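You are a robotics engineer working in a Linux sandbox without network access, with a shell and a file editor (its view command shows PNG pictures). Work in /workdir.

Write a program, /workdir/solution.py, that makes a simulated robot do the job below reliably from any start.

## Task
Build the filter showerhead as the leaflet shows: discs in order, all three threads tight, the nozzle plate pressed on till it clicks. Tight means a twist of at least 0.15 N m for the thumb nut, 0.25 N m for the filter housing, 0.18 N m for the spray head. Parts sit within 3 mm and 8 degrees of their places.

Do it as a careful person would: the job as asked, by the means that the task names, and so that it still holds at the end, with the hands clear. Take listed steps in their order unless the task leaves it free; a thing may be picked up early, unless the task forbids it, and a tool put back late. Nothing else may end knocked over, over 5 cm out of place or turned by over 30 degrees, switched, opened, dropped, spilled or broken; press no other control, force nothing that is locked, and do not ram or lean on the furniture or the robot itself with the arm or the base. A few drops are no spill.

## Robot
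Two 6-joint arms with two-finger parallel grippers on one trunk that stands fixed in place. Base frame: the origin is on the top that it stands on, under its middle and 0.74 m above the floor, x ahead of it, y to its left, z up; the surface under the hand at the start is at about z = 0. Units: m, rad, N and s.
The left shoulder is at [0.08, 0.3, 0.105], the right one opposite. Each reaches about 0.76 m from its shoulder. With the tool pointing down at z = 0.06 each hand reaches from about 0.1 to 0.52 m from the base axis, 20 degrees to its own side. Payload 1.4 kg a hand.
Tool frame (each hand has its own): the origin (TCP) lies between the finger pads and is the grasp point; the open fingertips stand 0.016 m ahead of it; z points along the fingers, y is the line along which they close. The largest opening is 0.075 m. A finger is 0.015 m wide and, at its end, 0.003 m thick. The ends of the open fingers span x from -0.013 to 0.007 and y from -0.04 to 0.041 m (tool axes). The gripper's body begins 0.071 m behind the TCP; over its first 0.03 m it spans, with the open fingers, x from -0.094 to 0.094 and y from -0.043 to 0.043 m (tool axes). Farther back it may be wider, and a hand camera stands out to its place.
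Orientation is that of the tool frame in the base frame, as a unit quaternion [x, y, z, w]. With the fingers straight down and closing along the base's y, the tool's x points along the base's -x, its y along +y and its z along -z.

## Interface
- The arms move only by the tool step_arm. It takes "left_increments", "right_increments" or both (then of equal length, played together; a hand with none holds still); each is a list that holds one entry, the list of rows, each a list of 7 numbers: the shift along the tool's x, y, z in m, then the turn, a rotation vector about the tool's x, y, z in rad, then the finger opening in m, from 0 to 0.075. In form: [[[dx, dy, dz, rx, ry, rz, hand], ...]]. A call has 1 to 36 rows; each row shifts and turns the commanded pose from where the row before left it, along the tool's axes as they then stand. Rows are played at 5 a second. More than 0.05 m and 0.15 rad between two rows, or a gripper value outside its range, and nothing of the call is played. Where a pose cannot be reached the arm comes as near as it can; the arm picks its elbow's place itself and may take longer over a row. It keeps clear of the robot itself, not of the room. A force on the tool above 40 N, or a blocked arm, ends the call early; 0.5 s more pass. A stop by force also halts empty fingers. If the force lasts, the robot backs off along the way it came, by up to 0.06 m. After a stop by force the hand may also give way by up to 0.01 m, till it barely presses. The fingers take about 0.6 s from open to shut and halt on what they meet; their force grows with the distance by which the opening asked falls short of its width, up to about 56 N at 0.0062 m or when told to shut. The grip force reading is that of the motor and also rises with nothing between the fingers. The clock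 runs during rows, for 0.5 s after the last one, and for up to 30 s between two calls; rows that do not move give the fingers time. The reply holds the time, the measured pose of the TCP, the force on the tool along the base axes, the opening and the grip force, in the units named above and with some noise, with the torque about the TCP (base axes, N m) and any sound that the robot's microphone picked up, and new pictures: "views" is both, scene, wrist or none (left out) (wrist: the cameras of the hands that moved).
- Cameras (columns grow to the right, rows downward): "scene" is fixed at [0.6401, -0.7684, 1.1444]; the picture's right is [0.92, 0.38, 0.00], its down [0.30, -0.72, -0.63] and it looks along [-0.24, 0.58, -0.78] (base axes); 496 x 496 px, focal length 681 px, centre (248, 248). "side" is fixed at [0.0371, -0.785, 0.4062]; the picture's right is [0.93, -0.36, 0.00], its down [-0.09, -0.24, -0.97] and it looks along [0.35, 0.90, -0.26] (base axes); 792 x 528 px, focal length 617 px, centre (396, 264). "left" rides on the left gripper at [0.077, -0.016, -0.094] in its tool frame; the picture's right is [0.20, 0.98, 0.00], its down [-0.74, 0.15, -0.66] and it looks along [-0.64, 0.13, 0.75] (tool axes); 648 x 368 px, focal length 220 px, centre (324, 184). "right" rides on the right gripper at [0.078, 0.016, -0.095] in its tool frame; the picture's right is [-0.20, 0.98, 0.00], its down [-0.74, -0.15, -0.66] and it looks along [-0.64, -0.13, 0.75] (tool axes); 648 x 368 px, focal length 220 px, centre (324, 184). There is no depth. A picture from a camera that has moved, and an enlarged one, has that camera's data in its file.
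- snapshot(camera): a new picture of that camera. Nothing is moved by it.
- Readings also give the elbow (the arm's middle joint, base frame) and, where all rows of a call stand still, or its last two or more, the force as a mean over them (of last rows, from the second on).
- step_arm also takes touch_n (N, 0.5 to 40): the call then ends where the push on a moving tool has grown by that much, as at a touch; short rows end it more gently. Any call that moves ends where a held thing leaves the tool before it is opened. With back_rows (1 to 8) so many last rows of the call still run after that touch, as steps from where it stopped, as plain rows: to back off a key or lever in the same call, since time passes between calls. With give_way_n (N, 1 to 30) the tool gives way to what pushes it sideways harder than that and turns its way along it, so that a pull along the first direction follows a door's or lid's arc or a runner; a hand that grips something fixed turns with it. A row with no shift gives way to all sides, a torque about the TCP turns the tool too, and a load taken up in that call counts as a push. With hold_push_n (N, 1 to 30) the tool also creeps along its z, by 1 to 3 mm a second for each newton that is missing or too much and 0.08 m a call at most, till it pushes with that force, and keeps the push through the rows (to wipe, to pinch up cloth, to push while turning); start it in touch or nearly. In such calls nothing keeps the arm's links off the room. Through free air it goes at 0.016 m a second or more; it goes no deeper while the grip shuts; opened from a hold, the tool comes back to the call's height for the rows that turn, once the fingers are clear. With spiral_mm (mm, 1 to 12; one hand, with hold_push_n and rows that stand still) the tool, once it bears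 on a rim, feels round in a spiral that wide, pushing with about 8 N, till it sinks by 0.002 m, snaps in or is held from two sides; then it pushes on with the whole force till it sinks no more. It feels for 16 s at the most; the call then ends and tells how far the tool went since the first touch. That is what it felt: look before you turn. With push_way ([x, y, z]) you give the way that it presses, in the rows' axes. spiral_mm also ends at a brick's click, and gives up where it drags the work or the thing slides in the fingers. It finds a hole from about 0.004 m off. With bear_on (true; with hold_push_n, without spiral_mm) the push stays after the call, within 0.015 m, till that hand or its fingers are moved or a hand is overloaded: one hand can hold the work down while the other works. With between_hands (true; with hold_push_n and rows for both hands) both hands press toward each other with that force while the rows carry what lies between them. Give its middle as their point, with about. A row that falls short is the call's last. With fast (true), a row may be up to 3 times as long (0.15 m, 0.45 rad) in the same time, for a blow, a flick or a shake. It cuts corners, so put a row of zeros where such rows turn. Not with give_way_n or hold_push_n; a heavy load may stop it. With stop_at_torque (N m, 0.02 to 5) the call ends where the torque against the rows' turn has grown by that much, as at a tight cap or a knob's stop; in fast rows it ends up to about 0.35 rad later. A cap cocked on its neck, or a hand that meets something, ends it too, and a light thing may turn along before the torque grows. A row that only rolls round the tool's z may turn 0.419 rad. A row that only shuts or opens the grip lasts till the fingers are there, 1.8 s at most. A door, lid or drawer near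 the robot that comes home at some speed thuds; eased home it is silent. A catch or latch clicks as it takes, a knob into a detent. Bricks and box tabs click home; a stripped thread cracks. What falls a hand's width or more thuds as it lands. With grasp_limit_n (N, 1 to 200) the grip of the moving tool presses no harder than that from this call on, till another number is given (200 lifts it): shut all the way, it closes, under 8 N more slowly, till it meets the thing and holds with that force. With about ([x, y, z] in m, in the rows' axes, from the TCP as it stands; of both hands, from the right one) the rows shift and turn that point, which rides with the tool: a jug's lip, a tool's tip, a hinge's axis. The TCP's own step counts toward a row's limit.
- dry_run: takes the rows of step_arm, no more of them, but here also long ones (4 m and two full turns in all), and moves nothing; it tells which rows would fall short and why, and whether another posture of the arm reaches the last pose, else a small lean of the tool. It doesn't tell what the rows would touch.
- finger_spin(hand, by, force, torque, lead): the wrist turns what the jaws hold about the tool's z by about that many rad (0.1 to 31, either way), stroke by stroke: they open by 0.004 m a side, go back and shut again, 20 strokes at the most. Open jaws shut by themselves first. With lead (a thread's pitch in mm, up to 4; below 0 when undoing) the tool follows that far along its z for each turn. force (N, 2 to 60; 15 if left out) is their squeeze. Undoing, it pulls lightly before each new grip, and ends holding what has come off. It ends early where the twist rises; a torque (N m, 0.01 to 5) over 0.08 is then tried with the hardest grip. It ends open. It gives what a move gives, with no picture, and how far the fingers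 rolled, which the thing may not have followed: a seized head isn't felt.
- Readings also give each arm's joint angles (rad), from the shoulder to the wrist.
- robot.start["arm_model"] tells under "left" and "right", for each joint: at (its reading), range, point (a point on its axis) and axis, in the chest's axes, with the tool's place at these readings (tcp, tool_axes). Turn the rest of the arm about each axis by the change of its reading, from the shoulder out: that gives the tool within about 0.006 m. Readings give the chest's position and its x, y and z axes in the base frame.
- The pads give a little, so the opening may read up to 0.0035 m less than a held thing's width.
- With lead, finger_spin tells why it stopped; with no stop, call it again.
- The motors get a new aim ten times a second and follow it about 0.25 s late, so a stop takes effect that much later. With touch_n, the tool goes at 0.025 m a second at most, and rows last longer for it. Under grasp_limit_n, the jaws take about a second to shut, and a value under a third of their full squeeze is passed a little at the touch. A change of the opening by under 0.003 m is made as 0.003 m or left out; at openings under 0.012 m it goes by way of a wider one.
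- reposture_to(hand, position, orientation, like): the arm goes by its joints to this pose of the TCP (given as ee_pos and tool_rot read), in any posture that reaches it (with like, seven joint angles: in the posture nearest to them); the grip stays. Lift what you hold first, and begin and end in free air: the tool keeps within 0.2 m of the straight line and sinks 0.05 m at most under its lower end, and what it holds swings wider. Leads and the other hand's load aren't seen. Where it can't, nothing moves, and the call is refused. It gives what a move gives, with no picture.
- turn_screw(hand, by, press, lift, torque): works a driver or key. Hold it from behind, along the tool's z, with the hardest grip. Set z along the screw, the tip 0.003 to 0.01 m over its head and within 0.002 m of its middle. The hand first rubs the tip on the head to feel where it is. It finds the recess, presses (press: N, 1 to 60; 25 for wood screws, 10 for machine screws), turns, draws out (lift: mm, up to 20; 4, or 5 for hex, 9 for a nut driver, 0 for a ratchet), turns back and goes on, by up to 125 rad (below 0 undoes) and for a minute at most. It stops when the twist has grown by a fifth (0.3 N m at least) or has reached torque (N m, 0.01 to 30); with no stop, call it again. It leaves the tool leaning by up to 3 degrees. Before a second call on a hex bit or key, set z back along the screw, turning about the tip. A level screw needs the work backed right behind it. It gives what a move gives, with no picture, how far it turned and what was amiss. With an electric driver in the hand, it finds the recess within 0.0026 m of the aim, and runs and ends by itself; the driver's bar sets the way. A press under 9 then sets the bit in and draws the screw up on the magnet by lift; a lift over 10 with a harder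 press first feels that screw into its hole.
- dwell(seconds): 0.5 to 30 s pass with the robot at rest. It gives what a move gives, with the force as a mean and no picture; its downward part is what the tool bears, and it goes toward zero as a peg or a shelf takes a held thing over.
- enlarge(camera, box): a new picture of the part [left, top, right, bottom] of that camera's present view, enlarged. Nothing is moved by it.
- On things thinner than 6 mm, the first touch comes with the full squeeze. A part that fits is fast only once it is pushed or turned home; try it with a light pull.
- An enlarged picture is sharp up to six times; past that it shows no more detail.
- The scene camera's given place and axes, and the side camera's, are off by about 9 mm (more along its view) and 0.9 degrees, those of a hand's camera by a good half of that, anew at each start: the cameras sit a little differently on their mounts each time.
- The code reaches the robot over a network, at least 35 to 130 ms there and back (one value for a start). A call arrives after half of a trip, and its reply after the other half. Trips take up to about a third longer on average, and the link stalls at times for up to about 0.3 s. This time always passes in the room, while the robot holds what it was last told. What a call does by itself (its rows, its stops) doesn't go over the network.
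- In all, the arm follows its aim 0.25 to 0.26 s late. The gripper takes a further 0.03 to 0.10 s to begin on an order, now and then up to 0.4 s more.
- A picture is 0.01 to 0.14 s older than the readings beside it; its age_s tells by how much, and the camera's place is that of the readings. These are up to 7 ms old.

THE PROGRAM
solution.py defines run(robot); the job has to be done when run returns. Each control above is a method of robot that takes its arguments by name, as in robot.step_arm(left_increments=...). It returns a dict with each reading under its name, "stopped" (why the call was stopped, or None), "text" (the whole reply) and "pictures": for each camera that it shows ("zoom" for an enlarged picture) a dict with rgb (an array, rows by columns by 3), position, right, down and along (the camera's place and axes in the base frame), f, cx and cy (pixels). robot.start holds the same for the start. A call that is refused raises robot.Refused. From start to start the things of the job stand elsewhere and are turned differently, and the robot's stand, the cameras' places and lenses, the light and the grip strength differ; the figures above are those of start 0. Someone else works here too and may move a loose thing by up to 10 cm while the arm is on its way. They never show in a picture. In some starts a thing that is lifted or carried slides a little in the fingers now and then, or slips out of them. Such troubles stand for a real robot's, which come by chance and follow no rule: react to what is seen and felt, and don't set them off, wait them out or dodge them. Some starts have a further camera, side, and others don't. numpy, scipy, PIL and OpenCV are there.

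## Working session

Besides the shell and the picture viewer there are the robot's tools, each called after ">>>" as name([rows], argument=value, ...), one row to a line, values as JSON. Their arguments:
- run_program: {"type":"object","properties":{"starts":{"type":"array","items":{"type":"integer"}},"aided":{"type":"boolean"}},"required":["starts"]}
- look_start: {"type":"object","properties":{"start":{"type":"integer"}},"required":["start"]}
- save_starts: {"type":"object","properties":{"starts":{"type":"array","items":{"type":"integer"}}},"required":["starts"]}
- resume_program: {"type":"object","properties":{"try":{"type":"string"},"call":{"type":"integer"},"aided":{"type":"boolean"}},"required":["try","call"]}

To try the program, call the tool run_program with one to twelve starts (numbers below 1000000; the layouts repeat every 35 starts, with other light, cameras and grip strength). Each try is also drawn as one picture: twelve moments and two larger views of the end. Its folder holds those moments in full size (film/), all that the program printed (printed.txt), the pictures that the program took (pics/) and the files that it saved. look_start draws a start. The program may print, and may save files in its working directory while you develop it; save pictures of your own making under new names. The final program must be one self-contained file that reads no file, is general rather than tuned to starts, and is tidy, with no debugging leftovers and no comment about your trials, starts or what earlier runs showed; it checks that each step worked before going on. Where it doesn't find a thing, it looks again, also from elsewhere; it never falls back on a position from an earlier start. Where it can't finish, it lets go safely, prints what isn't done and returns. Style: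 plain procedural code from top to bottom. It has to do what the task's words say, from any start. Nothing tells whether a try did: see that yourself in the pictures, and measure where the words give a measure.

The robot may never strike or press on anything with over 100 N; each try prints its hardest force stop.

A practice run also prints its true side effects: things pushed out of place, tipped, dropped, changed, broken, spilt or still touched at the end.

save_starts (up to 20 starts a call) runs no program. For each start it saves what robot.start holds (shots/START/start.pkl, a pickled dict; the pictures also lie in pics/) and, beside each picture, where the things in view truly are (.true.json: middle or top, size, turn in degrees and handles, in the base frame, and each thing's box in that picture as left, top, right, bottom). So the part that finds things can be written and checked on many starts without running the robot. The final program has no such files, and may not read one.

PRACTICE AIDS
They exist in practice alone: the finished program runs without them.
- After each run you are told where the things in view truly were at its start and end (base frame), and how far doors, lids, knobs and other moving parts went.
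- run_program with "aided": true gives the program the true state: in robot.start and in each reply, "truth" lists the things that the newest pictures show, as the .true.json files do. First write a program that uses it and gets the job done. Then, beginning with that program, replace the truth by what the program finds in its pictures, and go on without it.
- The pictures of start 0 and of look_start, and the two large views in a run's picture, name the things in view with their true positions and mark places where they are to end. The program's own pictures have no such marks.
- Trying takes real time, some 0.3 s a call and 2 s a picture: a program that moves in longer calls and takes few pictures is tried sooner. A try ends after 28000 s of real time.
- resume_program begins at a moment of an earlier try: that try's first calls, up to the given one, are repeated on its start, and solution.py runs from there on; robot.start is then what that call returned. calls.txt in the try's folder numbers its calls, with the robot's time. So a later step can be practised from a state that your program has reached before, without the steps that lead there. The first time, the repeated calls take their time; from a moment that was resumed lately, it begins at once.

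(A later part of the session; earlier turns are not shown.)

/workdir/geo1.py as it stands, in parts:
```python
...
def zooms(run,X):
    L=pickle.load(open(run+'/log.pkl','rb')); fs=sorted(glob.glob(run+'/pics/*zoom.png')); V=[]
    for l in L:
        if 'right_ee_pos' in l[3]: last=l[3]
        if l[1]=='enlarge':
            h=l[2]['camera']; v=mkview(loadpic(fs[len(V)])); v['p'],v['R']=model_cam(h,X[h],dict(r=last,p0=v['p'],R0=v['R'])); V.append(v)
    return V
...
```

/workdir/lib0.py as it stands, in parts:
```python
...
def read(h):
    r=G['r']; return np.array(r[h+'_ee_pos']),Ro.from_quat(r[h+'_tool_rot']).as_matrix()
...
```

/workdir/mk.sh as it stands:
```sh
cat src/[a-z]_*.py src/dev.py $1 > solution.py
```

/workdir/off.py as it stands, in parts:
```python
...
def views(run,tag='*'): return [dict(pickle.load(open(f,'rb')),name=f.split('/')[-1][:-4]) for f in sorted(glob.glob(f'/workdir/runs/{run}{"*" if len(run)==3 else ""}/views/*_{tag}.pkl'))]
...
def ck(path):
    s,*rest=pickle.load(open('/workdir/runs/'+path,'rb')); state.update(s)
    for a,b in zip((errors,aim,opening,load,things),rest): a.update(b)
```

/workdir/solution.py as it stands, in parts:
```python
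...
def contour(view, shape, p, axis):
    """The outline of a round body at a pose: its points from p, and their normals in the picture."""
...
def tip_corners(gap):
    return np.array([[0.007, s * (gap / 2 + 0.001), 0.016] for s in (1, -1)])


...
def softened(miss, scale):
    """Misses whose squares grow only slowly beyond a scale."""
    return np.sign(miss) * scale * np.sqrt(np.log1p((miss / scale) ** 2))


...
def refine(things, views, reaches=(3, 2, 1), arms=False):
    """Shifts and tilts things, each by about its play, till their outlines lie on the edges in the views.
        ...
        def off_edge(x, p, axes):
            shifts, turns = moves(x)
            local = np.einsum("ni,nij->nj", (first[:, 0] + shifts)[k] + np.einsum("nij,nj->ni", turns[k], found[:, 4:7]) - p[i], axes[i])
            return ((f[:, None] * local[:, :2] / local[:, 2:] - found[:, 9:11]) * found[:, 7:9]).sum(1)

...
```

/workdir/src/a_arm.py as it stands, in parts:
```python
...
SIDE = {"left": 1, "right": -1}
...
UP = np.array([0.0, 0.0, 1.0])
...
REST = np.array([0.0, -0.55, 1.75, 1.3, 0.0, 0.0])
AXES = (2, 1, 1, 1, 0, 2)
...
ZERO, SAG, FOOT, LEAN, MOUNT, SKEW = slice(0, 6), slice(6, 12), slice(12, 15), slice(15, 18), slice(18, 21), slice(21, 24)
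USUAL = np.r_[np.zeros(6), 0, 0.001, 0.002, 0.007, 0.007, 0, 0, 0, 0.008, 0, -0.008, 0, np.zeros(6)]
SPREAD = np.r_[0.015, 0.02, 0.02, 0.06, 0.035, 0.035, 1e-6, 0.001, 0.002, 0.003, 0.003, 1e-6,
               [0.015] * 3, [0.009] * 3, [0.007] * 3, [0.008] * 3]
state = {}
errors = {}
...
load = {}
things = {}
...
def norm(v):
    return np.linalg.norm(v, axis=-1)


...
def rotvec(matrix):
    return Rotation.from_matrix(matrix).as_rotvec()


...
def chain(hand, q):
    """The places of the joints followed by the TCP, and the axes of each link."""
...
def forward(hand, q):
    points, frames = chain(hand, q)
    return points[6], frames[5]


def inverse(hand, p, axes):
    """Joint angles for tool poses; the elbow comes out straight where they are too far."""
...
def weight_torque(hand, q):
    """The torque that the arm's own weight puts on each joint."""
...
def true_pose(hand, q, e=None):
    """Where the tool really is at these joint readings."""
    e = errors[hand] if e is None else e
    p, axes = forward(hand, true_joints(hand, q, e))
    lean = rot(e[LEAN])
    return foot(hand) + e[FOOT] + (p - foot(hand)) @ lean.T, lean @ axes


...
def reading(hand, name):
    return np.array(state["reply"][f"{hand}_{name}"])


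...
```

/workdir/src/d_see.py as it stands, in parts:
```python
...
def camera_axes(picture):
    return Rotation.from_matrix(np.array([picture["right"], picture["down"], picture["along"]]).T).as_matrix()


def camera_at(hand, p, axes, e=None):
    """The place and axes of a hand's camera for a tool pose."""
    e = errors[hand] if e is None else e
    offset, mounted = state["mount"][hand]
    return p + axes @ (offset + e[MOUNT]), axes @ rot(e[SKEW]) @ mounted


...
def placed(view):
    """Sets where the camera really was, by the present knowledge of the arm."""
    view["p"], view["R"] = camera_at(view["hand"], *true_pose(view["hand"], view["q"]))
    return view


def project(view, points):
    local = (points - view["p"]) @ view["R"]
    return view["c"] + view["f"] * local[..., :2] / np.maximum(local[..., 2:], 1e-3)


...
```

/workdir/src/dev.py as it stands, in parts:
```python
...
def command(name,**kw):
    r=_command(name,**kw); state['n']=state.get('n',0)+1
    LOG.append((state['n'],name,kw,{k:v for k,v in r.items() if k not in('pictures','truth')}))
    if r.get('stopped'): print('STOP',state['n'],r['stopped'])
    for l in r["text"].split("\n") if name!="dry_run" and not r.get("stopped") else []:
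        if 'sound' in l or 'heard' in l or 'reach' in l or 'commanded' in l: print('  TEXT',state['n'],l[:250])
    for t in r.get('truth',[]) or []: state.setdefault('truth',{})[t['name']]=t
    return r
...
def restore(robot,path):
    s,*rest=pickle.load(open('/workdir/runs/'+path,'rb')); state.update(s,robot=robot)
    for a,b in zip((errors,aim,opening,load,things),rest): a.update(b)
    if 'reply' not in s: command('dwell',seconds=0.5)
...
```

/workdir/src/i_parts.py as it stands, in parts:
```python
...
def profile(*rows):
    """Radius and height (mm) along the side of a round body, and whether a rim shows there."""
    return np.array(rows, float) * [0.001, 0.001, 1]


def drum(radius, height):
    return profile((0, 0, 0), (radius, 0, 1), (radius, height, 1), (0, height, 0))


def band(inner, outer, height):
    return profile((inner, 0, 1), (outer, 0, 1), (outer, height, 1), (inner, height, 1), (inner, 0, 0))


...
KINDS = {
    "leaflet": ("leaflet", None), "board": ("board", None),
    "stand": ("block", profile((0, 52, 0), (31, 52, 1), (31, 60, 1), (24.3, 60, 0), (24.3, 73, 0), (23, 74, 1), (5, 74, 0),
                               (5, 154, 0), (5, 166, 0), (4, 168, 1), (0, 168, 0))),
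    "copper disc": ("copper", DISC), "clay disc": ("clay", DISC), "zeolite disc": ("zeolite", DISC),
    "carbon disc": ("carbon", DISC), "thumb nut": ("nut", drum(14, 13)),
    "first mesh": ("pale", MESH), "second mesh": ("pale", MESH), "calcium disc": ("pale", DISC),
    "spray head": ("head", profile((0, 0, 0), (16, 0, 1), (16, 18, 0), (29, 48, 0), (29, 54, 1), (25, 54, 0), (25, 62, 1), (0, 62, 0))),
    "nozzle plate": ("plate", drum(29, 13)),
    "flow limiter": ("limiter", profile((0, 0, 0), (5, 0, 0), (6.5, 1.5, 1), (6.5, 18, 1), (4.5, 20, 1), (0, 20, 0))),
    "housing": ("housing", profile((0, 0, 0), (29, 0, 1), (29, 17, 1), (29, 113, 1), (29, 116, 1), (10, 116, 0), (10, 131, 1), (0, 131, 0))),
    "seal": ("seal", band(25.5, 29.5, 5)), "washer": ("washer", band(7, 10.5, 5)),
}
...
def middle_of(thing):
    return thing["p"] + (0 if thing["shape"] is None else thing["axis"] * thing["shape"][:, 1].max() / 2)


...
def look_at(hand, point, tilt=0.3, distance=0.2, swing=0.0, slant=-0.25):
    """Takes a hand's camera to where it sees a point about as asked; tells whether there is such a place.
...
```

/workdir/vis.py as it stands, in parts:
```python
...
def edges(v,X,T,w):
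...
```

View /workdir/m.png

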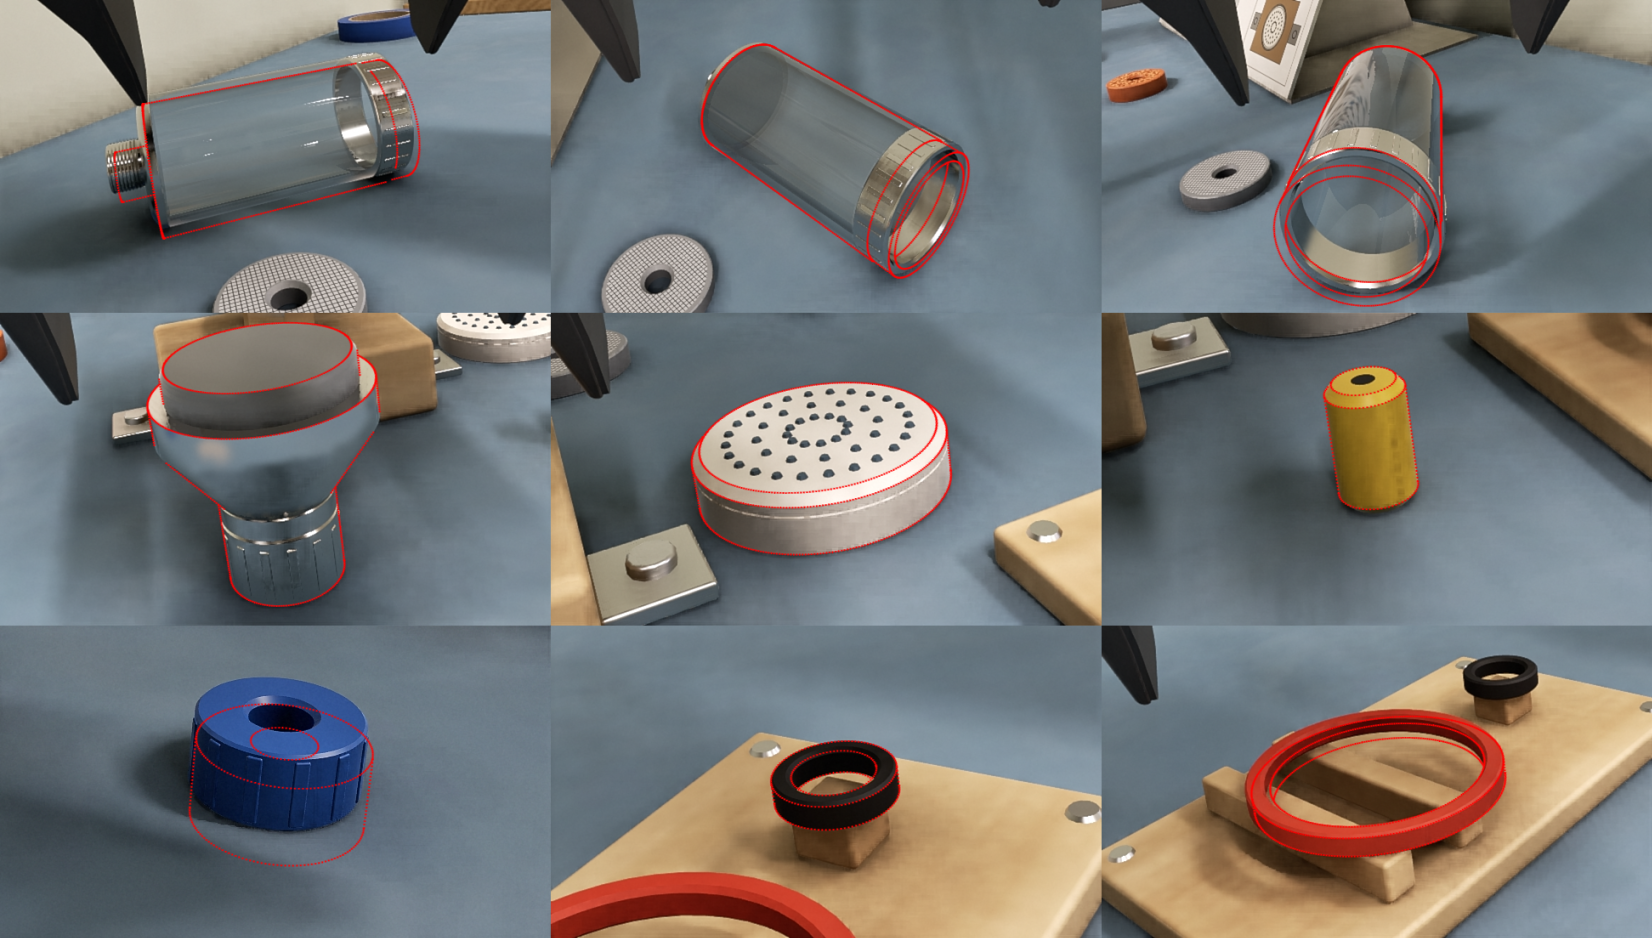

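```bash
cd /workdir && python3 - <<'E'
s=open('src/i_parts.py').read()
s=s.replace('profile((0, 0, 0), (16, 0, 1), (16, 18, 0), (29, 48, 0), (29, 54, 1), (25, 54, 0), (25, 62, 1), (0, 62, 0))','profile((0, 0, 0), (15.6, 0, 1), (15.6, 24.7, 0), (29, 43.5, 0), (29, 53.5, 1), (25, 53.5, 0),\n                                   (25, 60.8, 0), (23.8, 62, 1), (0, 62, 0))')
s=s.replace('drum(29, 13)','profile((0, 0, 0), (29, 0, 1), (29, 10.5, 1), (27, 12.5, 0), (0, 12.5, 0))')
s=s.replace('(5, 0, 0), (6.5, 1.5, 1), (6.5, 18, 1), (4.5, 20, 1)','(5.2, 0, 0), (6.5, 1, 1), (6.5, 18.5, 1), (5.2, 20, 1)').replace('band(7, 10.5, 5)','band(7.1, 10.4, 4.1)').replace('band(25.5, 29.5, 5)','band(25, 29, 4.1)')
open('src/i_parts.py','w').write(s)
E
cat > t.py <<'E'
from off import *
import copy
ck('021_start0/ck_survey.pkl')
V=[placed(v) for v in views('021','survey')]
Z=[placed(v) for v in views('021') if 'survey' not in v['name'] and 'gap' not in v['name']]
for n,t in things.items():
    t['shape']=KINDS[n][1]
    if n not in('seal','washer','housing'): t.update(p=t['p']*[1,1,0],play=(0.01,0,0))
    elif n!='housing': t.update(p=t['p']*[1,1,0]+[0,0,0.0175],axis=UP,play=(0.01,0.001,0.01))
firm=[t for n,t in things.items() if t['shape'] is not None and n!='housing']
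NM={'heads':'spray head','platen':'nozzle plate','limiterf':'flow limiter','nutt':'thumb nut','discc':None,'washerw':'washer','seals':'seal'}
def test(label):
    out=[]
    for v in Z:
        n=NM.get(v['name'][5:])
        if n: 
            placed(v); t=dict(things[n],play=(0.01,0.01,0)); refine([t],[v],(8,6,4,2,1,0.7)); out.append((t['p']-things[n]['p'])*1000)
    print(label); print(np.array(out).T.round(1))
    for h in SIDE: print('  ',np.round((errors[h]-USUAL)/SPREAD,1)[:18],(errors[h][SAG]*1000).round(1))
refine(firm,V[:14],(4,3,2,1,1),arms=True); test('survey only')
refine(firm,V,(3,2,1,1),arms=True); test('survey+stand')
refine(firm,V+Z,(5,4,3,2,1,1),arms=True); test('all')
pickle.dump((dict(errors),dict(things)),open('all0.pkl','wb'))
for s in (0,8,13,20):
    e=pickle.load(open(f'err{s}.pkl','rb')); print(s,[(x[SAG]*1000).round(1) for x in e.values()])
E
python3 t.py
```

```text
survey only
[[  1.2   2.2   3.3  -3.9  -1.    6.7  -1.1   0.8   2.4  -5.5  -2.3   1.    2.3  -1.9  -0.2  -3.2   1.    0.6]
 [ -3.8  -3.3  -1.6  -3.8  -3.3  18.3  -5.1  -2.5  -1.7  -3.6  -1.   -1.4  -2.6  -1.1  -4.1   2.5  -2.    2.1]
 [ -8.8  -2.5  -2.  -11.7  -2.3  -9.1  -3.4   0.9  -0.4  -3.3   0.6   3.3 -15.    1.6   5.7   2.    2.9   3.6]]
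   [ 0.  -0.3  0.4 -0.9 -1.2  0.5 -0.   1.  -1.2 -2.3  1.4  0.  -1.  -0.3 -0.  -1.   0.2  0. ] [-0.   2.  -0.4  0.1 11.2  0. ]
   [-0.7  0.1 -0.8  1.6  0.6 -0.4  0.   5.1  0.9 -1.5 -0.9  0.   1.1  0.3 -0.8  0.2 -1.6 -0.4] [0.  6.1 3.9 2.5 4.3 0. ]
survey+stand
[[ -2.5  -1.5   0.7  -2.7  -0.1   0.7  -1.1   0.1   1.6  -2.6  -0.6  -0.8  -4.1  -1.2  -0.9  -3.2  -0.2  45.5]
 [ -0.4   1.8  -0.5   0.4   1.8  -2.1  -1.4   2.   -0.9  -1.8   1.5  -2.7   0.5   2.8  -2.    2.2  -1.6  16.7]
 [  1.4   2.8   2.2   2.    3.5   2.8   2.2   3.8   2.8   5.    3.5   2.9  10.1   5.6   5.5   6.6   5.3 -20. ]]
   [-0.2 -0.2  1.  -1.  -1.3  0.3 -0.  -0.8 -2.  -1.7  1.9  0.  -1.  -0.2  0.1 -0.7  0.1 -0.1] [-0.   0.2 -1.9  1.9 12.7  0. ]
   [-0.2  1.7 -2.7  1.9  0.7  0.2  0.  -1.3  2.  -2.   0.8  0.   0.9  0.2 -0.9 -0.1 -1.9 -0.1] [ 0.  -0.3  6.   1.1  9.5  0. ]
all
[[-1.  -0.2 -0.  -0.9 -0.6 -0.3 -0.1 -0.1 -0.  -1.   1.5  0.5 -3.8 -0.  -2.4 -0.7  0.9  1.3]
 [ 0.2 -0.2 -0.2  1.2  0.2 -0.9 -0.9  0.1  0.1 -0.4 -1.6  1.1  0.7  0.8 -1.8 -0.3 -3.3  0.5]
 [ 0.3  0.2  0.   0.8  0.7  0.6 -0.5  0.2 -0.3  3.7 -1.5  3.5  8.5  3.4  5.   1.3  3.   5.2]]
   [-0.4  0.4  0.8 -1.1 -1.5  0.3 -0.   0.5 -1.7  2.1  0.6  0.  -1.  -0.2  0.  -2.3 -0.3 -0.3] [-0.   1.5 -1.4 13.4  8.8  0. ]
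   [-0.2  0.9  0.4  1.5  0.6  0.2 -0.  -1.1 -0.3  0.6  7.5  0.   1.2  0.3 -0.8  0.6 -2.3 -0.1] [-0.  -0.1  1.3  8.8 29.5  0. ]
0 [array([-0. ,  0.9,  1.7,  6.6,  8. , -0. ]), array([-0. ,  1. ,  0.6,  9.7,  6.9,  0. ])]
8 [array([-0. ,  0.8,  1.1,  6.3,  8.1,  0. ]), array([ 0. ,  0.2,  2.4,  6. ,  7. , -0. ])]
13 [array([0. , 1.3, 2.5, 7.4, 7.2, 0. ]), array([-0. ,  0.9,  1.2,  6.9,  7.1,  0. ])]
20 [array([-0. ,  0.9,  1.2,  6.4,  8. , -0. ]), array([-0. ,  0.7,  1.3,  5.8,  7.1,  0. ])]
```

```bash
cd /workdir && ls runs/021_start0/pics | head -8; cat > t.py <<'E'
from off import *
import json
ck('021_start0/ck_survey.pkl')
V=views('021'); V=[v for v in V if 'survey' in v['name']]+[v for v in V if 'survey' not in v['name']]
J=[json.load(open(f)) for f in sorted(glob.glob('runs/021_start0/pics/*.json')) if 'true' not in f]
print(len(V),len(J),{k:v for k,v in J[-1].items()})
for v in V:
    p,A=camera_at(v['hand'],*forward(v['hand'],v['q']),np.zeros(24))
    j=min([j for j in J if abs(j['f']-v['f'])<0.2],key=lambda j:norm(np.array(j['position'])-p))
    print(v['name'][5:9],((j['position']-p)*1000).round(1),(rotvec(A.T@camera_axes(j))*1000).round(1),j.get('age_s'),end=' | ')
E
python3 t.py
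```

```text
000_left.json
000_left.png
000_right.json
000_right.png
000_scene.json
000_scene.png
000_side.json
000_side.png
63 67 {'position': [0.3385, -0.2244, 0.4747], 'right': [0.7849, -0.5903, 0.1881], 'down': [-0.5937, -0.8035, -0.044], 'along': [0.1771, -0.0772, -0.9812], 'f': 219.8, 'cx': 324.0, 'cy': 184.0, 'age_s': 0.036}
surv [-0.5 -0.  -0.4] [-3.  -2.3  0.9] 0.048 | surv [-0.  -0.5 -0.4] [-4.2 -2.7  1.4] 0.052 | surv [ 0.2 -0.5 -0.1] [-5.9 -3.1 -0.3] 0.03 | surv [ 0.3 -0.2 -0.4] [-3.2 -4.5  0.8] 0.042 | surv [ 0.3 -0.3 -0.2] [-1.2 -7.1 -0.3] 0.035 | surv [ 0.1 -0.3 -0.6] [-3.3 -3.8  0.1] 0.03 | surv [-0.1 -0.  -0.4] [ 0.8 -2.2  1.9] 0.046 | surv [0.4 0.1 0. ] [ 1.4 -7.7 -0.4] 0.049 | surv [0.  0.1 0.2] [-0.3 -4.  -1.9] 0.026 | surv [-0.2  0.   0.2] [-0.1 -3.5 -1.5] 0.039 | surv [-0.2  0.1  0.2] [-1.  -3.4 -2. ] 0.041 | surv [-0.1  0.  -0.1] [-1.3 -5.2 -0.7] 0.043 | surv [0.1 0.2 0.1] [-5.4 -5.9 -2.7] 0.023 | surv [-0.2  0.1  0.1] [-0.6 -3.2 -2. ] 0.028 | surv [-0.1 -0.3  0.1] [-0.7  0.4 -0.4] 0.031 | surv [ 0.1 -0.1 -0.1] [-5.1 -3.9 -0.3] 0.047 | surv [ 0.3 -0.3 -0.6] [ 3.6 -4.8 -2. ] 0.029 | surv [ 0.3 -0.3 -0.6] [ 3.5 -4.6 -1.9] 0.036 | surv [-0.   0.  -0.5] [ 1.4 -3.  -0.6] 0.037 | surv [-0.   0.  -0.6] [ 1.5 -2.9 -0.5] 0.047 | surv [ 0.   0.1 -0.2] [ 0.9 -2.6  1.3] 0.047 | surv [ 0.   0.1 -0.2] [ 0.9 -2.6  1.3] 0.024 | surv [-0.2 -0.1  0.1] [-0.9 -2.3  0.4] 0.041 | surv [-0.2  0.   0.1] [-1.  -2.2  0.6] 0.028 | surv [-0.4 -0.2  0.3] [-3.  -2.2  1.1] 0.031 | surv [-0.4 -0.2  0.3] [-3.  -2.2  1.1] 0.052 | surv [-0.2 -0.2 -0.2] [-6.1 -1.4 -2. ] 0.032 | surv [-0.2 -0.2 -0.2] [-6.1 -1.4 -2. ] 0.043 | hous [0.2 0.  0.5] [ 0.3 -1.1 -1. ] 0.031 | hous [-0.2  0.2 -0.2] [ 1.3 -3.7 -2.6] 0.027 | hous [-0.2 -0.1 -0.2] [-5.  -1.8 -0.9] 0.036 | head [-0.2  0.1  0. ] [-2.8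 -0.8  0.6] 0.046 | head [-0.1  0.6 -0.1] [-2.4 -3.9  2.3] 0.027 | head [ 0.2 -0.2 -0.1] [-5.2 -3.2 -0.6] 0.036 | plat [0.2 0.1 0.2] [-0.9 -0.3 -1. ] 0.047 | plat [-0.2 -0.1 -0.1] [ 0.3 -2.1 -0.6] 0.037 | plat [-0.1 -0.1 -0.4] [-6.  -2.  -1.2] 0.034 | limi [ 0.1 -0.   0.1] [-1.3 -1.2  0.5] 0.031 | limi [ 0.   0.3 -0.2] [-0.4 -3.8 -0.1] 0.025 | limi [-0.2 -0.   0.6] [-4.1 -4.  -0.2] 0.05 | wash [-0.2 -0.1  0. ] [-1.2 -0.2 -1.5] 0.026 | wash [-0.1  0.3 -0.1] [ 0.9 -3.  -2.9] 0.048 | wash [-0.1 -0.1  0.1] [-3.5 -2.2 -0.3] 0.049 | seal [ 0.  -0.4 -0.3] [-1.4  0.4 -0.8] 0.027 | seal [-0.1  0.3 -0.1] [ 0.2 -3.6 -1.3] 0.049 | seal [-0.3 -0.3  0.1] [-3.6 -2.9  0.1] 0.036 | nutt [ 0.  -0.  -0.2] [ 2.1 -1.   1.2] 0.04 | nutt [ 0.2  0.  -0.5] [ 1.8 -3.5 -2.9] 0.026 | nutt [-0.2  0.1 -0.7] [-1.3 -4.3  3.6] 0.027 | disc [-0.1  0.2 -0.6] [ 2.2 -1.6  1.1] 0.035 | disc [ 0.2  0.2 -0.3] [ 2.8 -3.5 -1.6] 0.022 | disc [-0.1  0.2 -0.6] [-2.6 -2.6 -0.9] 0.043 | disc [-0.1  0.1 -0.1] [ 2.  -0.3 -0.3] 0.041 | disc [-0.   0.1 -0.5] [ 2.6 -3.3 -1.7] 0.039 | disc [ 0.5  0.5 -0.4] [-1.7 -1.   1.7] 0.027 | gap [-0.2 -0.3  0.5] [-3.4 -1.1 -6.7] 0.021 | gap [ 0.1 -0.6 -0.3] [-4.7 -4.3  0.2] 0.021 | gap [ 0.3 -0.3 -0.2] [-4.7 -3.  -1.3] 0.021 | gap [ 0.3 -0.3 -0.3] [-4.7 -3.  -1.3] 0.021 | gap [-0.  0. -0.] [-2.2 -5.2 -2.3] 0.046 | gap [-0.1 -0.1  0. ] [-1.4 -4.5 -1.9] 0.035 | gap [ 0.1 -0.1  0. ] [-1.4 -4.5 -1.9] 0.035 | gap [ 0.1 -0.   0.2] [-0.5 -2.7 -1.8] 0.035 | 
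```

```bash
cd /workdir
cat > e11.py <<'E'
def run(robot):
    restore(robot,'021_start0/ck_survey.pkl'); h='right'; X=middle_of(things['nozzle plate'])
    for tilt,sw in ((-0.3,0),(0.6,-0.9),(0.6,0.9),(0.9,0)):
        look_at(h,X,tilt,0.22,sw)
        for k in range(3):
            r=state['reply']; j,s=reading(h,'joint angles'),SIDE[h]; q=np.array([-s*j[0],j[1],j[3],j[4],-s*(j[5]-np.pi/2),-s*j[6]])
            R=Rotation.from_quat(reading(h,'tool_rot')).as_matrix(); qq=inverse(h,reading(h,'ee_pos'),R)
            pic=command('snapshot',camera=h); keys=list(pic); pic=pic['pictures'][h]; o,m=state['mount'][h]; A=camera_axes(pic)@m.T; qp=inverse(h,np.array(pic['position'])-A@o,A)
            print(k,'ee-joint',((qq-q)*1000).round(1),'pic-joint',((qp-q)*1000).round(1),'pic',(qp*1000).round(1))
            command('dwell',seconds=0.5)
    print(keys,r['right_tool_rot'],r['right_joint angles'],r['right_ee_pos'],pic['right'])
E
sh mk.sh e11.py
```

```text
(no output)
```

>>> resume_program(try="021_start0", call=56)

```text
start 0: the program ran to its end; ended at 156 s after 28 calls; force stops 0; side effects: none; picture: runs/022_start0/film.png
truly, at the start (base frame, m): housing seal middle [0.332, -0.222, 0.019], turned -85.0 degrees; mesh screen middle [0.548, -0.107, 0.004], turned 136.0 degrees; copper filter disc middle [0.422, 0.104, 0.007], turned -140.0 degrees; calcium filter disc middle [0.309, 0.22, 0.007], turned 124.0 degrees; carbon filter disc middle [0.504, 0.269, 0.007], turned 155.0 degrees; clay filter disc middle [0.542, 0.103, 0.007], turned 165.0 degrees; zeolite filter disc middle [0.411, 0.199, 0.007], turned 30.0 degrees; mesh screen middle [0.247, 0.054, 0.004], turned -2.0 degrees; flow limiter middle [0.33, -0.131, 0.01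], turned 85.0 degrees; rubber washer middle [0.34, -0.28, 0.02], turned -90.0 degrees; thumb nut middle [0.33, 0.102, 0.007], turned -65.0 degrees; filter housing middle [0.605, -0.172, 0.029], turned 79.0 degrees; spray head middle [0.299, -0.025, 0.031], turned 76.0 degrees; nozzle plate middle [0.427, -0.155, 0.007], turned -76.0 degrees; leaflet middle [0.715, 0.176, 0.133], turned -90.0 degrees
truly, at the end (base frame, m): housing seal middle [0.332, -0.222, 0.019], turned -85.0 degrees; mesh screen middle [0.548, -0.107, 0.004], turned 136.0 degrees; copper filter disc middle [0.422, 0.104, 0.007], turned -140.0 degrees; calcium filter disc middle [0.309, 0.22, 0.007], turned 124.0 degrees; carbon filter disc middle [0.504, 0.269, 0.007], turned 155.0 degrees; clay filter disc middle [0.542, 0.103, 0.007], turned 165.0 degrees; zeolite filter disc middle [0.411, 0.199, 0.007], turned 30.0 degrees; mesh screen middle [0.247, 0.054, 0.004], turned -2.0 degrees; flow limiter middle [0.33, -0.131, 0.01], turned 85.0 degrees; rubber washer middle [0.34, -0.28, 0.02], turned -90.0 degrees; thumb nut middle [0.33, 0.102, 0.007], turned -65.0 degrees; filter housing middle [0.605, -0.172, 0.029], turned 79.0 degrees; spray head middle [0.299, -0.025, 0.031], turned 76.0 degrees; nozzle plate middle [0.427, -0.155, 0.007], turned -76.0 degrees
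0 ee-joint [ 0.6 -0.4  1.4 -1.1  0.8 -1.3] pic-joint [ 0.6  0.   0.6 -0.7  0.6 -1. ] pic [ 380.6  499.  1253.6 1271.3  -41.2   -8. ]
1 ee-joint [ 0.6 -0.4  1.4 -1.1  0.8 -1.3] pic-joint [ 0.6  0.   0.6 -0.7  0.6 -1. ] pic [ 380.6  499.  1253.6 1271.3  -41.2   -8. ]
2 ee-joint [ 0.6 -0.4  1.4 -1.1  0.8 -1.3] pic-joint [ 0.6  0.   0.6 -0.7  0.6 -1. ] pic [ 380.6  499.  1253.6 1271.3  -41.2   -8. ]
0 ee-joint [ 0.6 -0.1 -2.   2.2  0.6  0.9] pic-joint [ 0.6 -0.6 -0.7  3.4  1.6  2.1] pic [ 588.6   86.4 1860.3  827.4  325.8  910.1]
1 ee-joint [ 0.7 -0.8 -0.8 -0.3  0.6  1. ] pic-joint [ 0.7 -0.5 -0.9  1.5  1.8  2. ] pic [ 588.7   86.5 1860.1  827.5  326.   910. ]
2 ee-joint [ 0.7 -0.8 -0.8 -0.3  0.6  1. ] pic-joint [ 0.7 -0.5 -0.9  1.5  1.8  2. ] pic [ 588.7   86.5 1860.1  827.5  326.   910. ]
0 ee-joint [-0.2 -0.7  0.4 -0.9  0.3  0.1] pic-joint [-1.8 -2.   2.2 -4.4 -4.   1.3] pic [   43.2    97.   1929.2   791.6  -598.8 -1176.7]
1 ee-joint [-0.2 -0.7  0.4 -0.9  0.3  0.1] pic-joint [-1.8 -1.9  2.2 -4.3 -4.   1.4] pic [   43.2    97.1  1929.2   791.7  -598.8 -1176.6]
2 ee-joint [-0.2 -0.7  0.4 -0.9  0.3  0.1] pic-joint [-1.8 -1.9  2.2 -4.3 -4.   1.4] pic [   43.2    97.1  1929.2   791.7  -598.8 -1176.6]
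0 ee-joint [ 4.1 -1.5 -0.6 -0.   5.2  2.1] pic-joint [ 0.4 -2.8  0.9 -1.   2.1  2.2] pic [ 230.4 -510.8 2709.9  -45.  -264.7 -177.8]
1 ee-joint [ 2.  -0.8 -0.9  0.2  0.8  0.1] pic-joint [ 0.2 -2.3  0.6 -1.2  2.   2.1] pic [ 230.2 -510.3 2709.6  -45.2 -264.8 -177.9]
2 ee-joint [ 2.  -0.8 -0.9  0.2  0.8  0.1] pic-joint [ 0.2 -2.3  0.6 -1.2  2.   2.1] pic [ 230.2 -510.3 2709.6  -45.2 -264.8 -177.9]
['stopped', 'text', 'taken', 'pictures'] [-0.24, 0.842, 0.129, 0.466] [0.23, -0.508, 0.0, 2.709, -0.044, 1.304, -0.18] [0.3419, -0.1963, 0.0734] [-0.4203  0.8915  0.1691]
```

```bash
cd /workdir && cat > t.py <<'E'
from off import *
import json,copy
ck('021_start0/ck_survey.pkl')
V=[placed(v) for v in views('021') if 'gap' not in v['name']]
J=[json.load(open(f)) for f in sorted(glob.glob('runs/021_start0/pics/*.json')) if 'true' not in f]
rows={h:[] for h in SIDE}
for v in V:
    h=v['hand']; p,A=camera_at(h,*forward(h,v['q']),np.zeros(24))
    j=min([j for j in J if abs(j['f']-v['f'])<0.2],key=lambda j:norm(np.array(j['position'])-p))
    o,m=state['mount'][h]; R=camera_axes(j)@m.T; v['qj']=v['q']; v['qp']=inverse(h,np.array(j['position'])-R@o,R)
    R0=forward(h,v['q'])[1]; rows[h].append((R0,rotvec(R0.T@R),v['q']))
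for h in SIDE:
    A=np.vstack([np.c_[np.eye(3),R.T] for R,d,q in rows[h]]); b=np.concatenate([d for R,d,q in rows[h]]); x=np.linalg.lstsq(A,b,rcond=None)[0]
    print(h,'tool,world',(x*1000).round(1),'rms before',(b.reshape(-1,3).std(0)*1000).round(1),'after',((b-A@x).reshape(-1,3).std(0)*1000).round(1))
e,T=pickle.load(open('all0.pkl','rb'))
SPREAD[SAG]=[1e-6,0.0005,0.001,0.0015,0.0015,1e-6]; USUAL[SAG]=[0,0.0009,0.0015,0.0068,0.0075,0]
for key in ('qj','qp'):
    errors.update(e); firm=copy.deepcopy([t for n,t in T.items() if t['shape'] is not None and n not in('housing','seal','washer')])
    for v in V: v['q']=v[key]; placed(v)
    sup=refine(firm,V,(6,5,4,3,2,1,1),arms=True); print(key,sup.round(2))
    for h in SIDE: print('  ',np.round((errors[h]-USUAL)/SPREAD,1),(errors[h][SAG]*1000).round(1))
E
python3 t.py
```

```text
left tool,world [ 3.4 -1.6  0.6  3.4  1.6 -1. ] rms before [2.  2.5 1.4] after [0.6 0.8 0.9]
right tool,world [ 4.  -1.7 -1.   3.1  1.3 -0.9] rms before [1.5 2.2 1.2] after [0.7 0.8 1. ]
qj [0.53 0.59 0.54 0.63 0.55 0.53 0.49 0.43 0.47 0.6  0.56 0.52]
   [-0.6 -0.1  0.5 -1.1 -1.3 -0.1 -0.   1.4 -1.3  4.4  9.9 -0.  -0.9 -0.2 -0.3 -0.1 -0.7 -0.3  1.1  0.1 -1.5 -1.2 -0.1  1.8] [-0.   1.6  0.2 13.4 22.4 -0. ]
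   [-0.1  0.7 -0.3  1.6  0.6  0.1  0.  -2.   2.2 -3.2  8.2  0.   1.2  0.3 -0.8  0.1 -1.7 -0.   0.7  0.6  0.8  0.3 -2.5  0.6] [ 0.  -0.1  3.7  2.1 19.8  0. ]
qp [0.55 0.61 0.59 0.64 0.54 0.49 0.5  0.42 0.52 0.57 0.59 0.55]
   [-0.6 -0.3  1.  -1.2 -1.2 -0.  -0.   1.6 -2.1  5.  12.  -0.  -0.9 -0.2 -0.2 -0.2 -0.8 -0.4  1.1 -0.  -1.5 -1.7  0.2  1.1] [-0.   1.7 -0.6 14.2 25.6 -0. ]
   [ 0.   0.6 -0.1  1.5  0.7  0.5 -0.  -1.7  1.2 -1.4  7.5  0.   1.2  0.2 -0.8 -0.1 -1.7  0.   0.7  0.4  0.8 -0.2 -2.2 -1.1] [-0.   0.1  2.7  4.7 18.7  0. ]
```

```bash
cd /workdir && cat > t.py <<'E'
from off import *
import copy
ck('021_start0/ck_survey.pkl')
V=[placed(v) for v in views('021') if 'gap' not in v['name']]
e,T=pickle.load(open('all0.pkl','rb')); errors.update(e)
SPREAD[SAG]=[1e-6,0.001,0.002,0.01,0.02,1e-6]
firm=[t for n,t in T.items() if t['shape'] is not None and n not in('housing','seal','washer')]
for v in V: placed(v)
refine(firm,V,(6,5,4,3,2),arms=True)
M=[]
for i,v in enumerate(V):
    for k,t in enumerate(firm):
        if len(contour(v,t['shape'],t['p'],t['axis'])[0])<12: continue
        t2=dict(t,play=(0.003,0.003,0)); sup=refine([t2],[v],(4,2,1,0.7))[0] if v['f']>300 else 1
        P,n=contour(v,t['shape'],t2['p'],t['axis'])
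        if len(P)>5 and sup>0.4: u=project(v,t2['p']+P); E,w=edges(v,u,n,2); M.append(np.c_[np.tile([i,k,v['f']],(len(P),1)),t['p']+P,n,E-v['c'],np.sqrt(w*10000/v['f']/(len(P)+30))])
M=np.vstack(M); I,K=M[:,:2].T.astype(int); H=np.array([v['hand'] for v in V]); Q=np.array([v['q'] for v in V]); nt=2*len(firm)
def run(name,n,fn,show=False):
    def f(x,raw=False):
        p,A=np.zeros((len(V),3)),np.zeros((len(V),3,3)); rest=[x[:48],x[48+nt:]]
        for j,h in enumerate(SIDE):
            e=USUAL+SPREAD*x[24*j:24*j+24]; q=Q[H==h]; y=x[48+nt+n*j:48+nt+n*j+n]
            p[H==h],A[H==h]=camera_at(h,*true_pose(h,q+fn(h,q,y),e),e)
            view,tips=state['tips',h]; o,m=camera_at(h,np.zeros(3),np.eye(3),e); rest.append(6*(project(dict(view,p=o,R=m),tip_corners(view['gap']))-tips).ravel())
        X=M[:,3:6]+np.c_[x[48:48+nt].reshape(-1,2)*0.01,np.zeros(nt//2)][K]; L=np.einsum('ni,nij->nj',X-p[I],A[I])
        r=((M[:,2:3]*L[:,:2]/L[:,2:]-M[:,8:10])*M[:,6:8]).sum(1)
        if raw: return r*L[:,2]/M[:,2]*1000
        return np.concatenate([3*M[:,10]*softened(r,np.maximum(0.7,M[:,2]/220)),*rest])
    r=least_squares(f,np.r_[np.concatenate([(errors[h]-USUAL)/SPREAD for h in SIDE]),np.zeros(nt+2*n)],max_nfev=10)
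    d=abs(f(r.x,True)); z=M[:,2]>300
    print(name,round(r.cost),'mm zoom',np.percentile(d[z],[50,90]).round(2),'wide',np.median(d[~z]).round(2),'sag',[((USUAL+SPREAD*r.x[24*j:24*j+24])[7:11]*1000).round(1) for j in(0,1)],r.x[48+nt:].round(1),flush=True)
run('none',0,lambda h,q,y:0)
run('play',6,lambda h,q,y:0.005*y*np.tanh(weight_torque(h,q)/0.03))
def t5(h,q): R=forward(h,q)[1]; return R[:,2,:2]
run('j5 grav',2,lambda h,q,y:0.01*(t5(h,q)@y)[:,None]*np.eye(6)[5])
def com(h,q,y):
    F=chain(h,q)[1]; lever=F[5]@(y[:3]*0.01); out=np.zeros(q.shape)
    for j in (3,4,5): ax=F[j][...,AXES[j]]; out[:,j]=lever[:,0]*ax[:,1]-lever[:,1]*ax[:,0]
    return out
run('com',3,com)
run('gain',6,lambda h,q,y:0.01*y*(q-REST))
run('sin2',12,lambda h,q,y:0.004*(y[:6]*np.sin(2*q)+y[6:]*np.cos(2*q)))
E
python3 t.py
```

```text
none 13474 mm zoom [0.25 0.75] wide 0.64 sag [array([ 1.5,  1.7, 11.2, 35.2]), array([ 0.4,  2.3,  6.5, 27.5])] []
play 12529 mm zoom [0.24 0.71] wide 0.62 sag [array([ 1.4,  3.3,  7.8, 17.5]), array([ 0.4,  2.6,  6.8, 15.1])] [-0.  -4.1 -4.8  0.5  0.6 -0.   0.  -4.6 -4.9 -0.5  0.6  0. ]
j5 grav 13222 mm zoom [0.25 0.74] wide 0.63 sag [array([ 1.5,  0.9, 12.1, 37. ]), array([ 0.4,  2.3,  6.5, 28. ])] [ 0.4 -0.2  0.4 -0.1]
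com 11721 mm zoom [0.24 0.66] wide 0.56 sag [array([  1.1,   5.3,  82.6, 244.2]), array([ 0.2,  3.2, 28.1, 91.1])] [  0.4   0.2 -10.5   0.6   0.4  -3.1]
gain 12646 mm zoom [0.24 0.75] wide 0.6 sag [array([ -1.4,   5.7,  10.7, 135.5]), array([ -0.8,   3.3,   5.7, -23.3])] [-0.4  2.2  0.4  0.2  4.3 -0.2  0.2  1.3  0.2  0.  -2.   0. ]
sin2 11266 mm zoom [0.24 0.69] wide 0.54 sag [array([ 1.9,  2.8, 15.5,  3.1]), array([-0.6,  1.6,  7.1, 16.6])] [-1.4 -1.   0.3  1.  -2.1 -0.2  0.3  1.5  0.6 -0.5  0.3 -0.1  0.2  0.7  0.3  1.4 -0.5  0.9 -0.2  1.1  0.5  0.2 -0.1 -0.3]
```

```bash
cd /workdir && python3 - <<'E'
s=open('src/a_arm.py').read()
s=s.replace("0, 0.001, 0.002, 0.007, 0.007, 0, 0, 0, 0.008","0, 0.001, 0.002, 0.008, 0.027, 0, 0, 0, 0.008").replace("1e-6, 0.001, 0.002, 0.003, 0.003, 1e-6","1e-6, 0.0005, 0.001, 0.003, 0.008, 1e-6")
open('src/a_arm.py','w').write(s)
E
grep -n "^USUAL\|^SPREAD" src/a_arm.py; cat > t.py <<'E'
from off import *
import copy
ck('021_start0/ck_survey.pkl')
V=[placed(v) for v in views('021','survey')]
Z=[placed(v) for v in views('021') if 'survey' not in v['name'] and 'gap' not in v['name']]
e,T=pickle.load(open('all0.pkl','rb')); errors.update(e); things.update(T)
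firm=[t for n,t in things.items() if t['shape'] is not None and n not in('housing','seal','washer')]
NM={'heads':'spray head','platen':'nozzle plate','limiterf':'flow limiter','nutt':'thumb nut','discc':None}
def test(label):
    out=[]
    for v in Z:
        n=NM.get(v['name'][5:])
        if n: 
            placed(v); t=dict(things[n],play=(0.01,0.01,0)); refine([t],[v],(8,6,4,2,1,0.7)); out.append((t['p']-things[n]['p'])*1000)
    print(label); print(np.array(out).T.round(1))
    for h in SIDE: print('  ',np.round((errors[h]-USUAL)/SPREAD,1)[:18],(errors[h][SAG]*1000).round(1))
refine(firm,V+Z,(5,4,3,2,1,1),arms=True); test('all')
pickle.dump((dict(errors),copy.deepcopy(things)),open('all0.pkl','wb'))
refine(firm,V,(3,2,2,1,1),arms=True); test('survey+stand')
refine(firm,V[:14],(4,3,2,1,1),arms=True); test('survey only')
E
python3 t.py
```

```text
23:USUAL = np.r_[np.zeros(6), 0, 0.001, 0.002, 0.008, 0.027, 0, 0, 0, 0.008, 0, -0.008, 0, np.zeros(6)]
24:SPREAD = np.r_[0.015, 0.02, 0.02, 0.06, 0.035, 0.035, 1e-6, 0.0005, 0.001, 0.003, 0.008, 1e-6,
all
[[-1.4 -0.6  0.  -1.5 -0.8 -0.3 -0.7 -0.4 -0.  -0.2  1.1  1.3]
 [-0.2 -0.2 -0.1  0.9  0.3 -1.1 -1.2  0.2 -0.  -0.2 -4.   0.6]
 [ 0.7  0.3  0.1  1.3  0.8  0.8 -0.1  0.3 -0.2 -0.1  4.8 -4.7]]
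   [-0.4  2.1  0.4 -1.3 -1.5  0.5  0.   0.8 -3.6  4.6 -0.1 -0.  -1.3 -0.1  0.5 -3.9 -0.9 -0.2] [ 0.   1.4 -1.6 21.7 26.5 -0. ]
   [-0.2  0.9  0.   1.5  0.6  0.2 -0.  -2.8  0.5 -1.2 -0.1 -0.   1.1  0.3 -0.8  0.4 -2.  -0.1] [-0.  -0.4  2.5  4.3 25.9 -0. ]
survey+stand
[[-2.1 -0.7  0.3 -1.4  0.9  1.1 -0.5  0.7  1.3 -1.1  3.   2.1]
 [-0.6  0.7 -0.5  1.   1.6 -1.3 -1.8  0.9 -1.  -0.6 -3.9 -2.3]
 [ 1.   0.9  0.4  2.   1.6  1.5  0.8  1.2  0.6  3.4  3.3  5.5]]
   [-0.5  0.8 -1.6 -0.7 -1.4  0.2 -0.  -1.3  0.6 -1.5 -2.3  0.  -1.  -0.3 -0.2 -1.  -0.1 -0.3] [-0.   0.4  2.6  3.4  8.5  0. ]
   [-0.1  1.  -2.1  1.8  0.6  0.4  0.  -2.6  4.7 -2.5 -1.   0.   1.1  0.2 -1.  -0.1 -2.  -0. ] [ 0.  -0.3  6.7  0.5 19.4  0. ]
survey only
[[ 1.2  2.4  2.8 -1.8 -0.3  0.7  0.2  1.3  2.1 -2.5  2.1  1.5]
 [-3.  -2.2 -1.6 -2.3 -2.4 -2.8 -4.  -2.  -1.5  2.1 -2.4  1.4]
 [-0.7  2.   0.8 -2.8  0.7 -0.9  0.1  2.1  0.5  2.3  3.2  3.9]]
   [-0.  -0.2 -0.3 -0.8 -1.2  0.5  0.   1.7 -1.  -2.7 -1.7  0.  -1.  -0.3 -0.1 -1.   0.2 -0. ] [ 0.   1.8  1.  -0.2 13.7  0. ]
   [-0.6  0.5 -0.5  1.6  0.8 -0.3 -0.   2.2  1.1 -0.9 -3.7  0.   1.1  0.3 -0.8  0.8 -1.4 -0.4] [-0.   2.1  3.1  5.2 -2.5  0. ]
```

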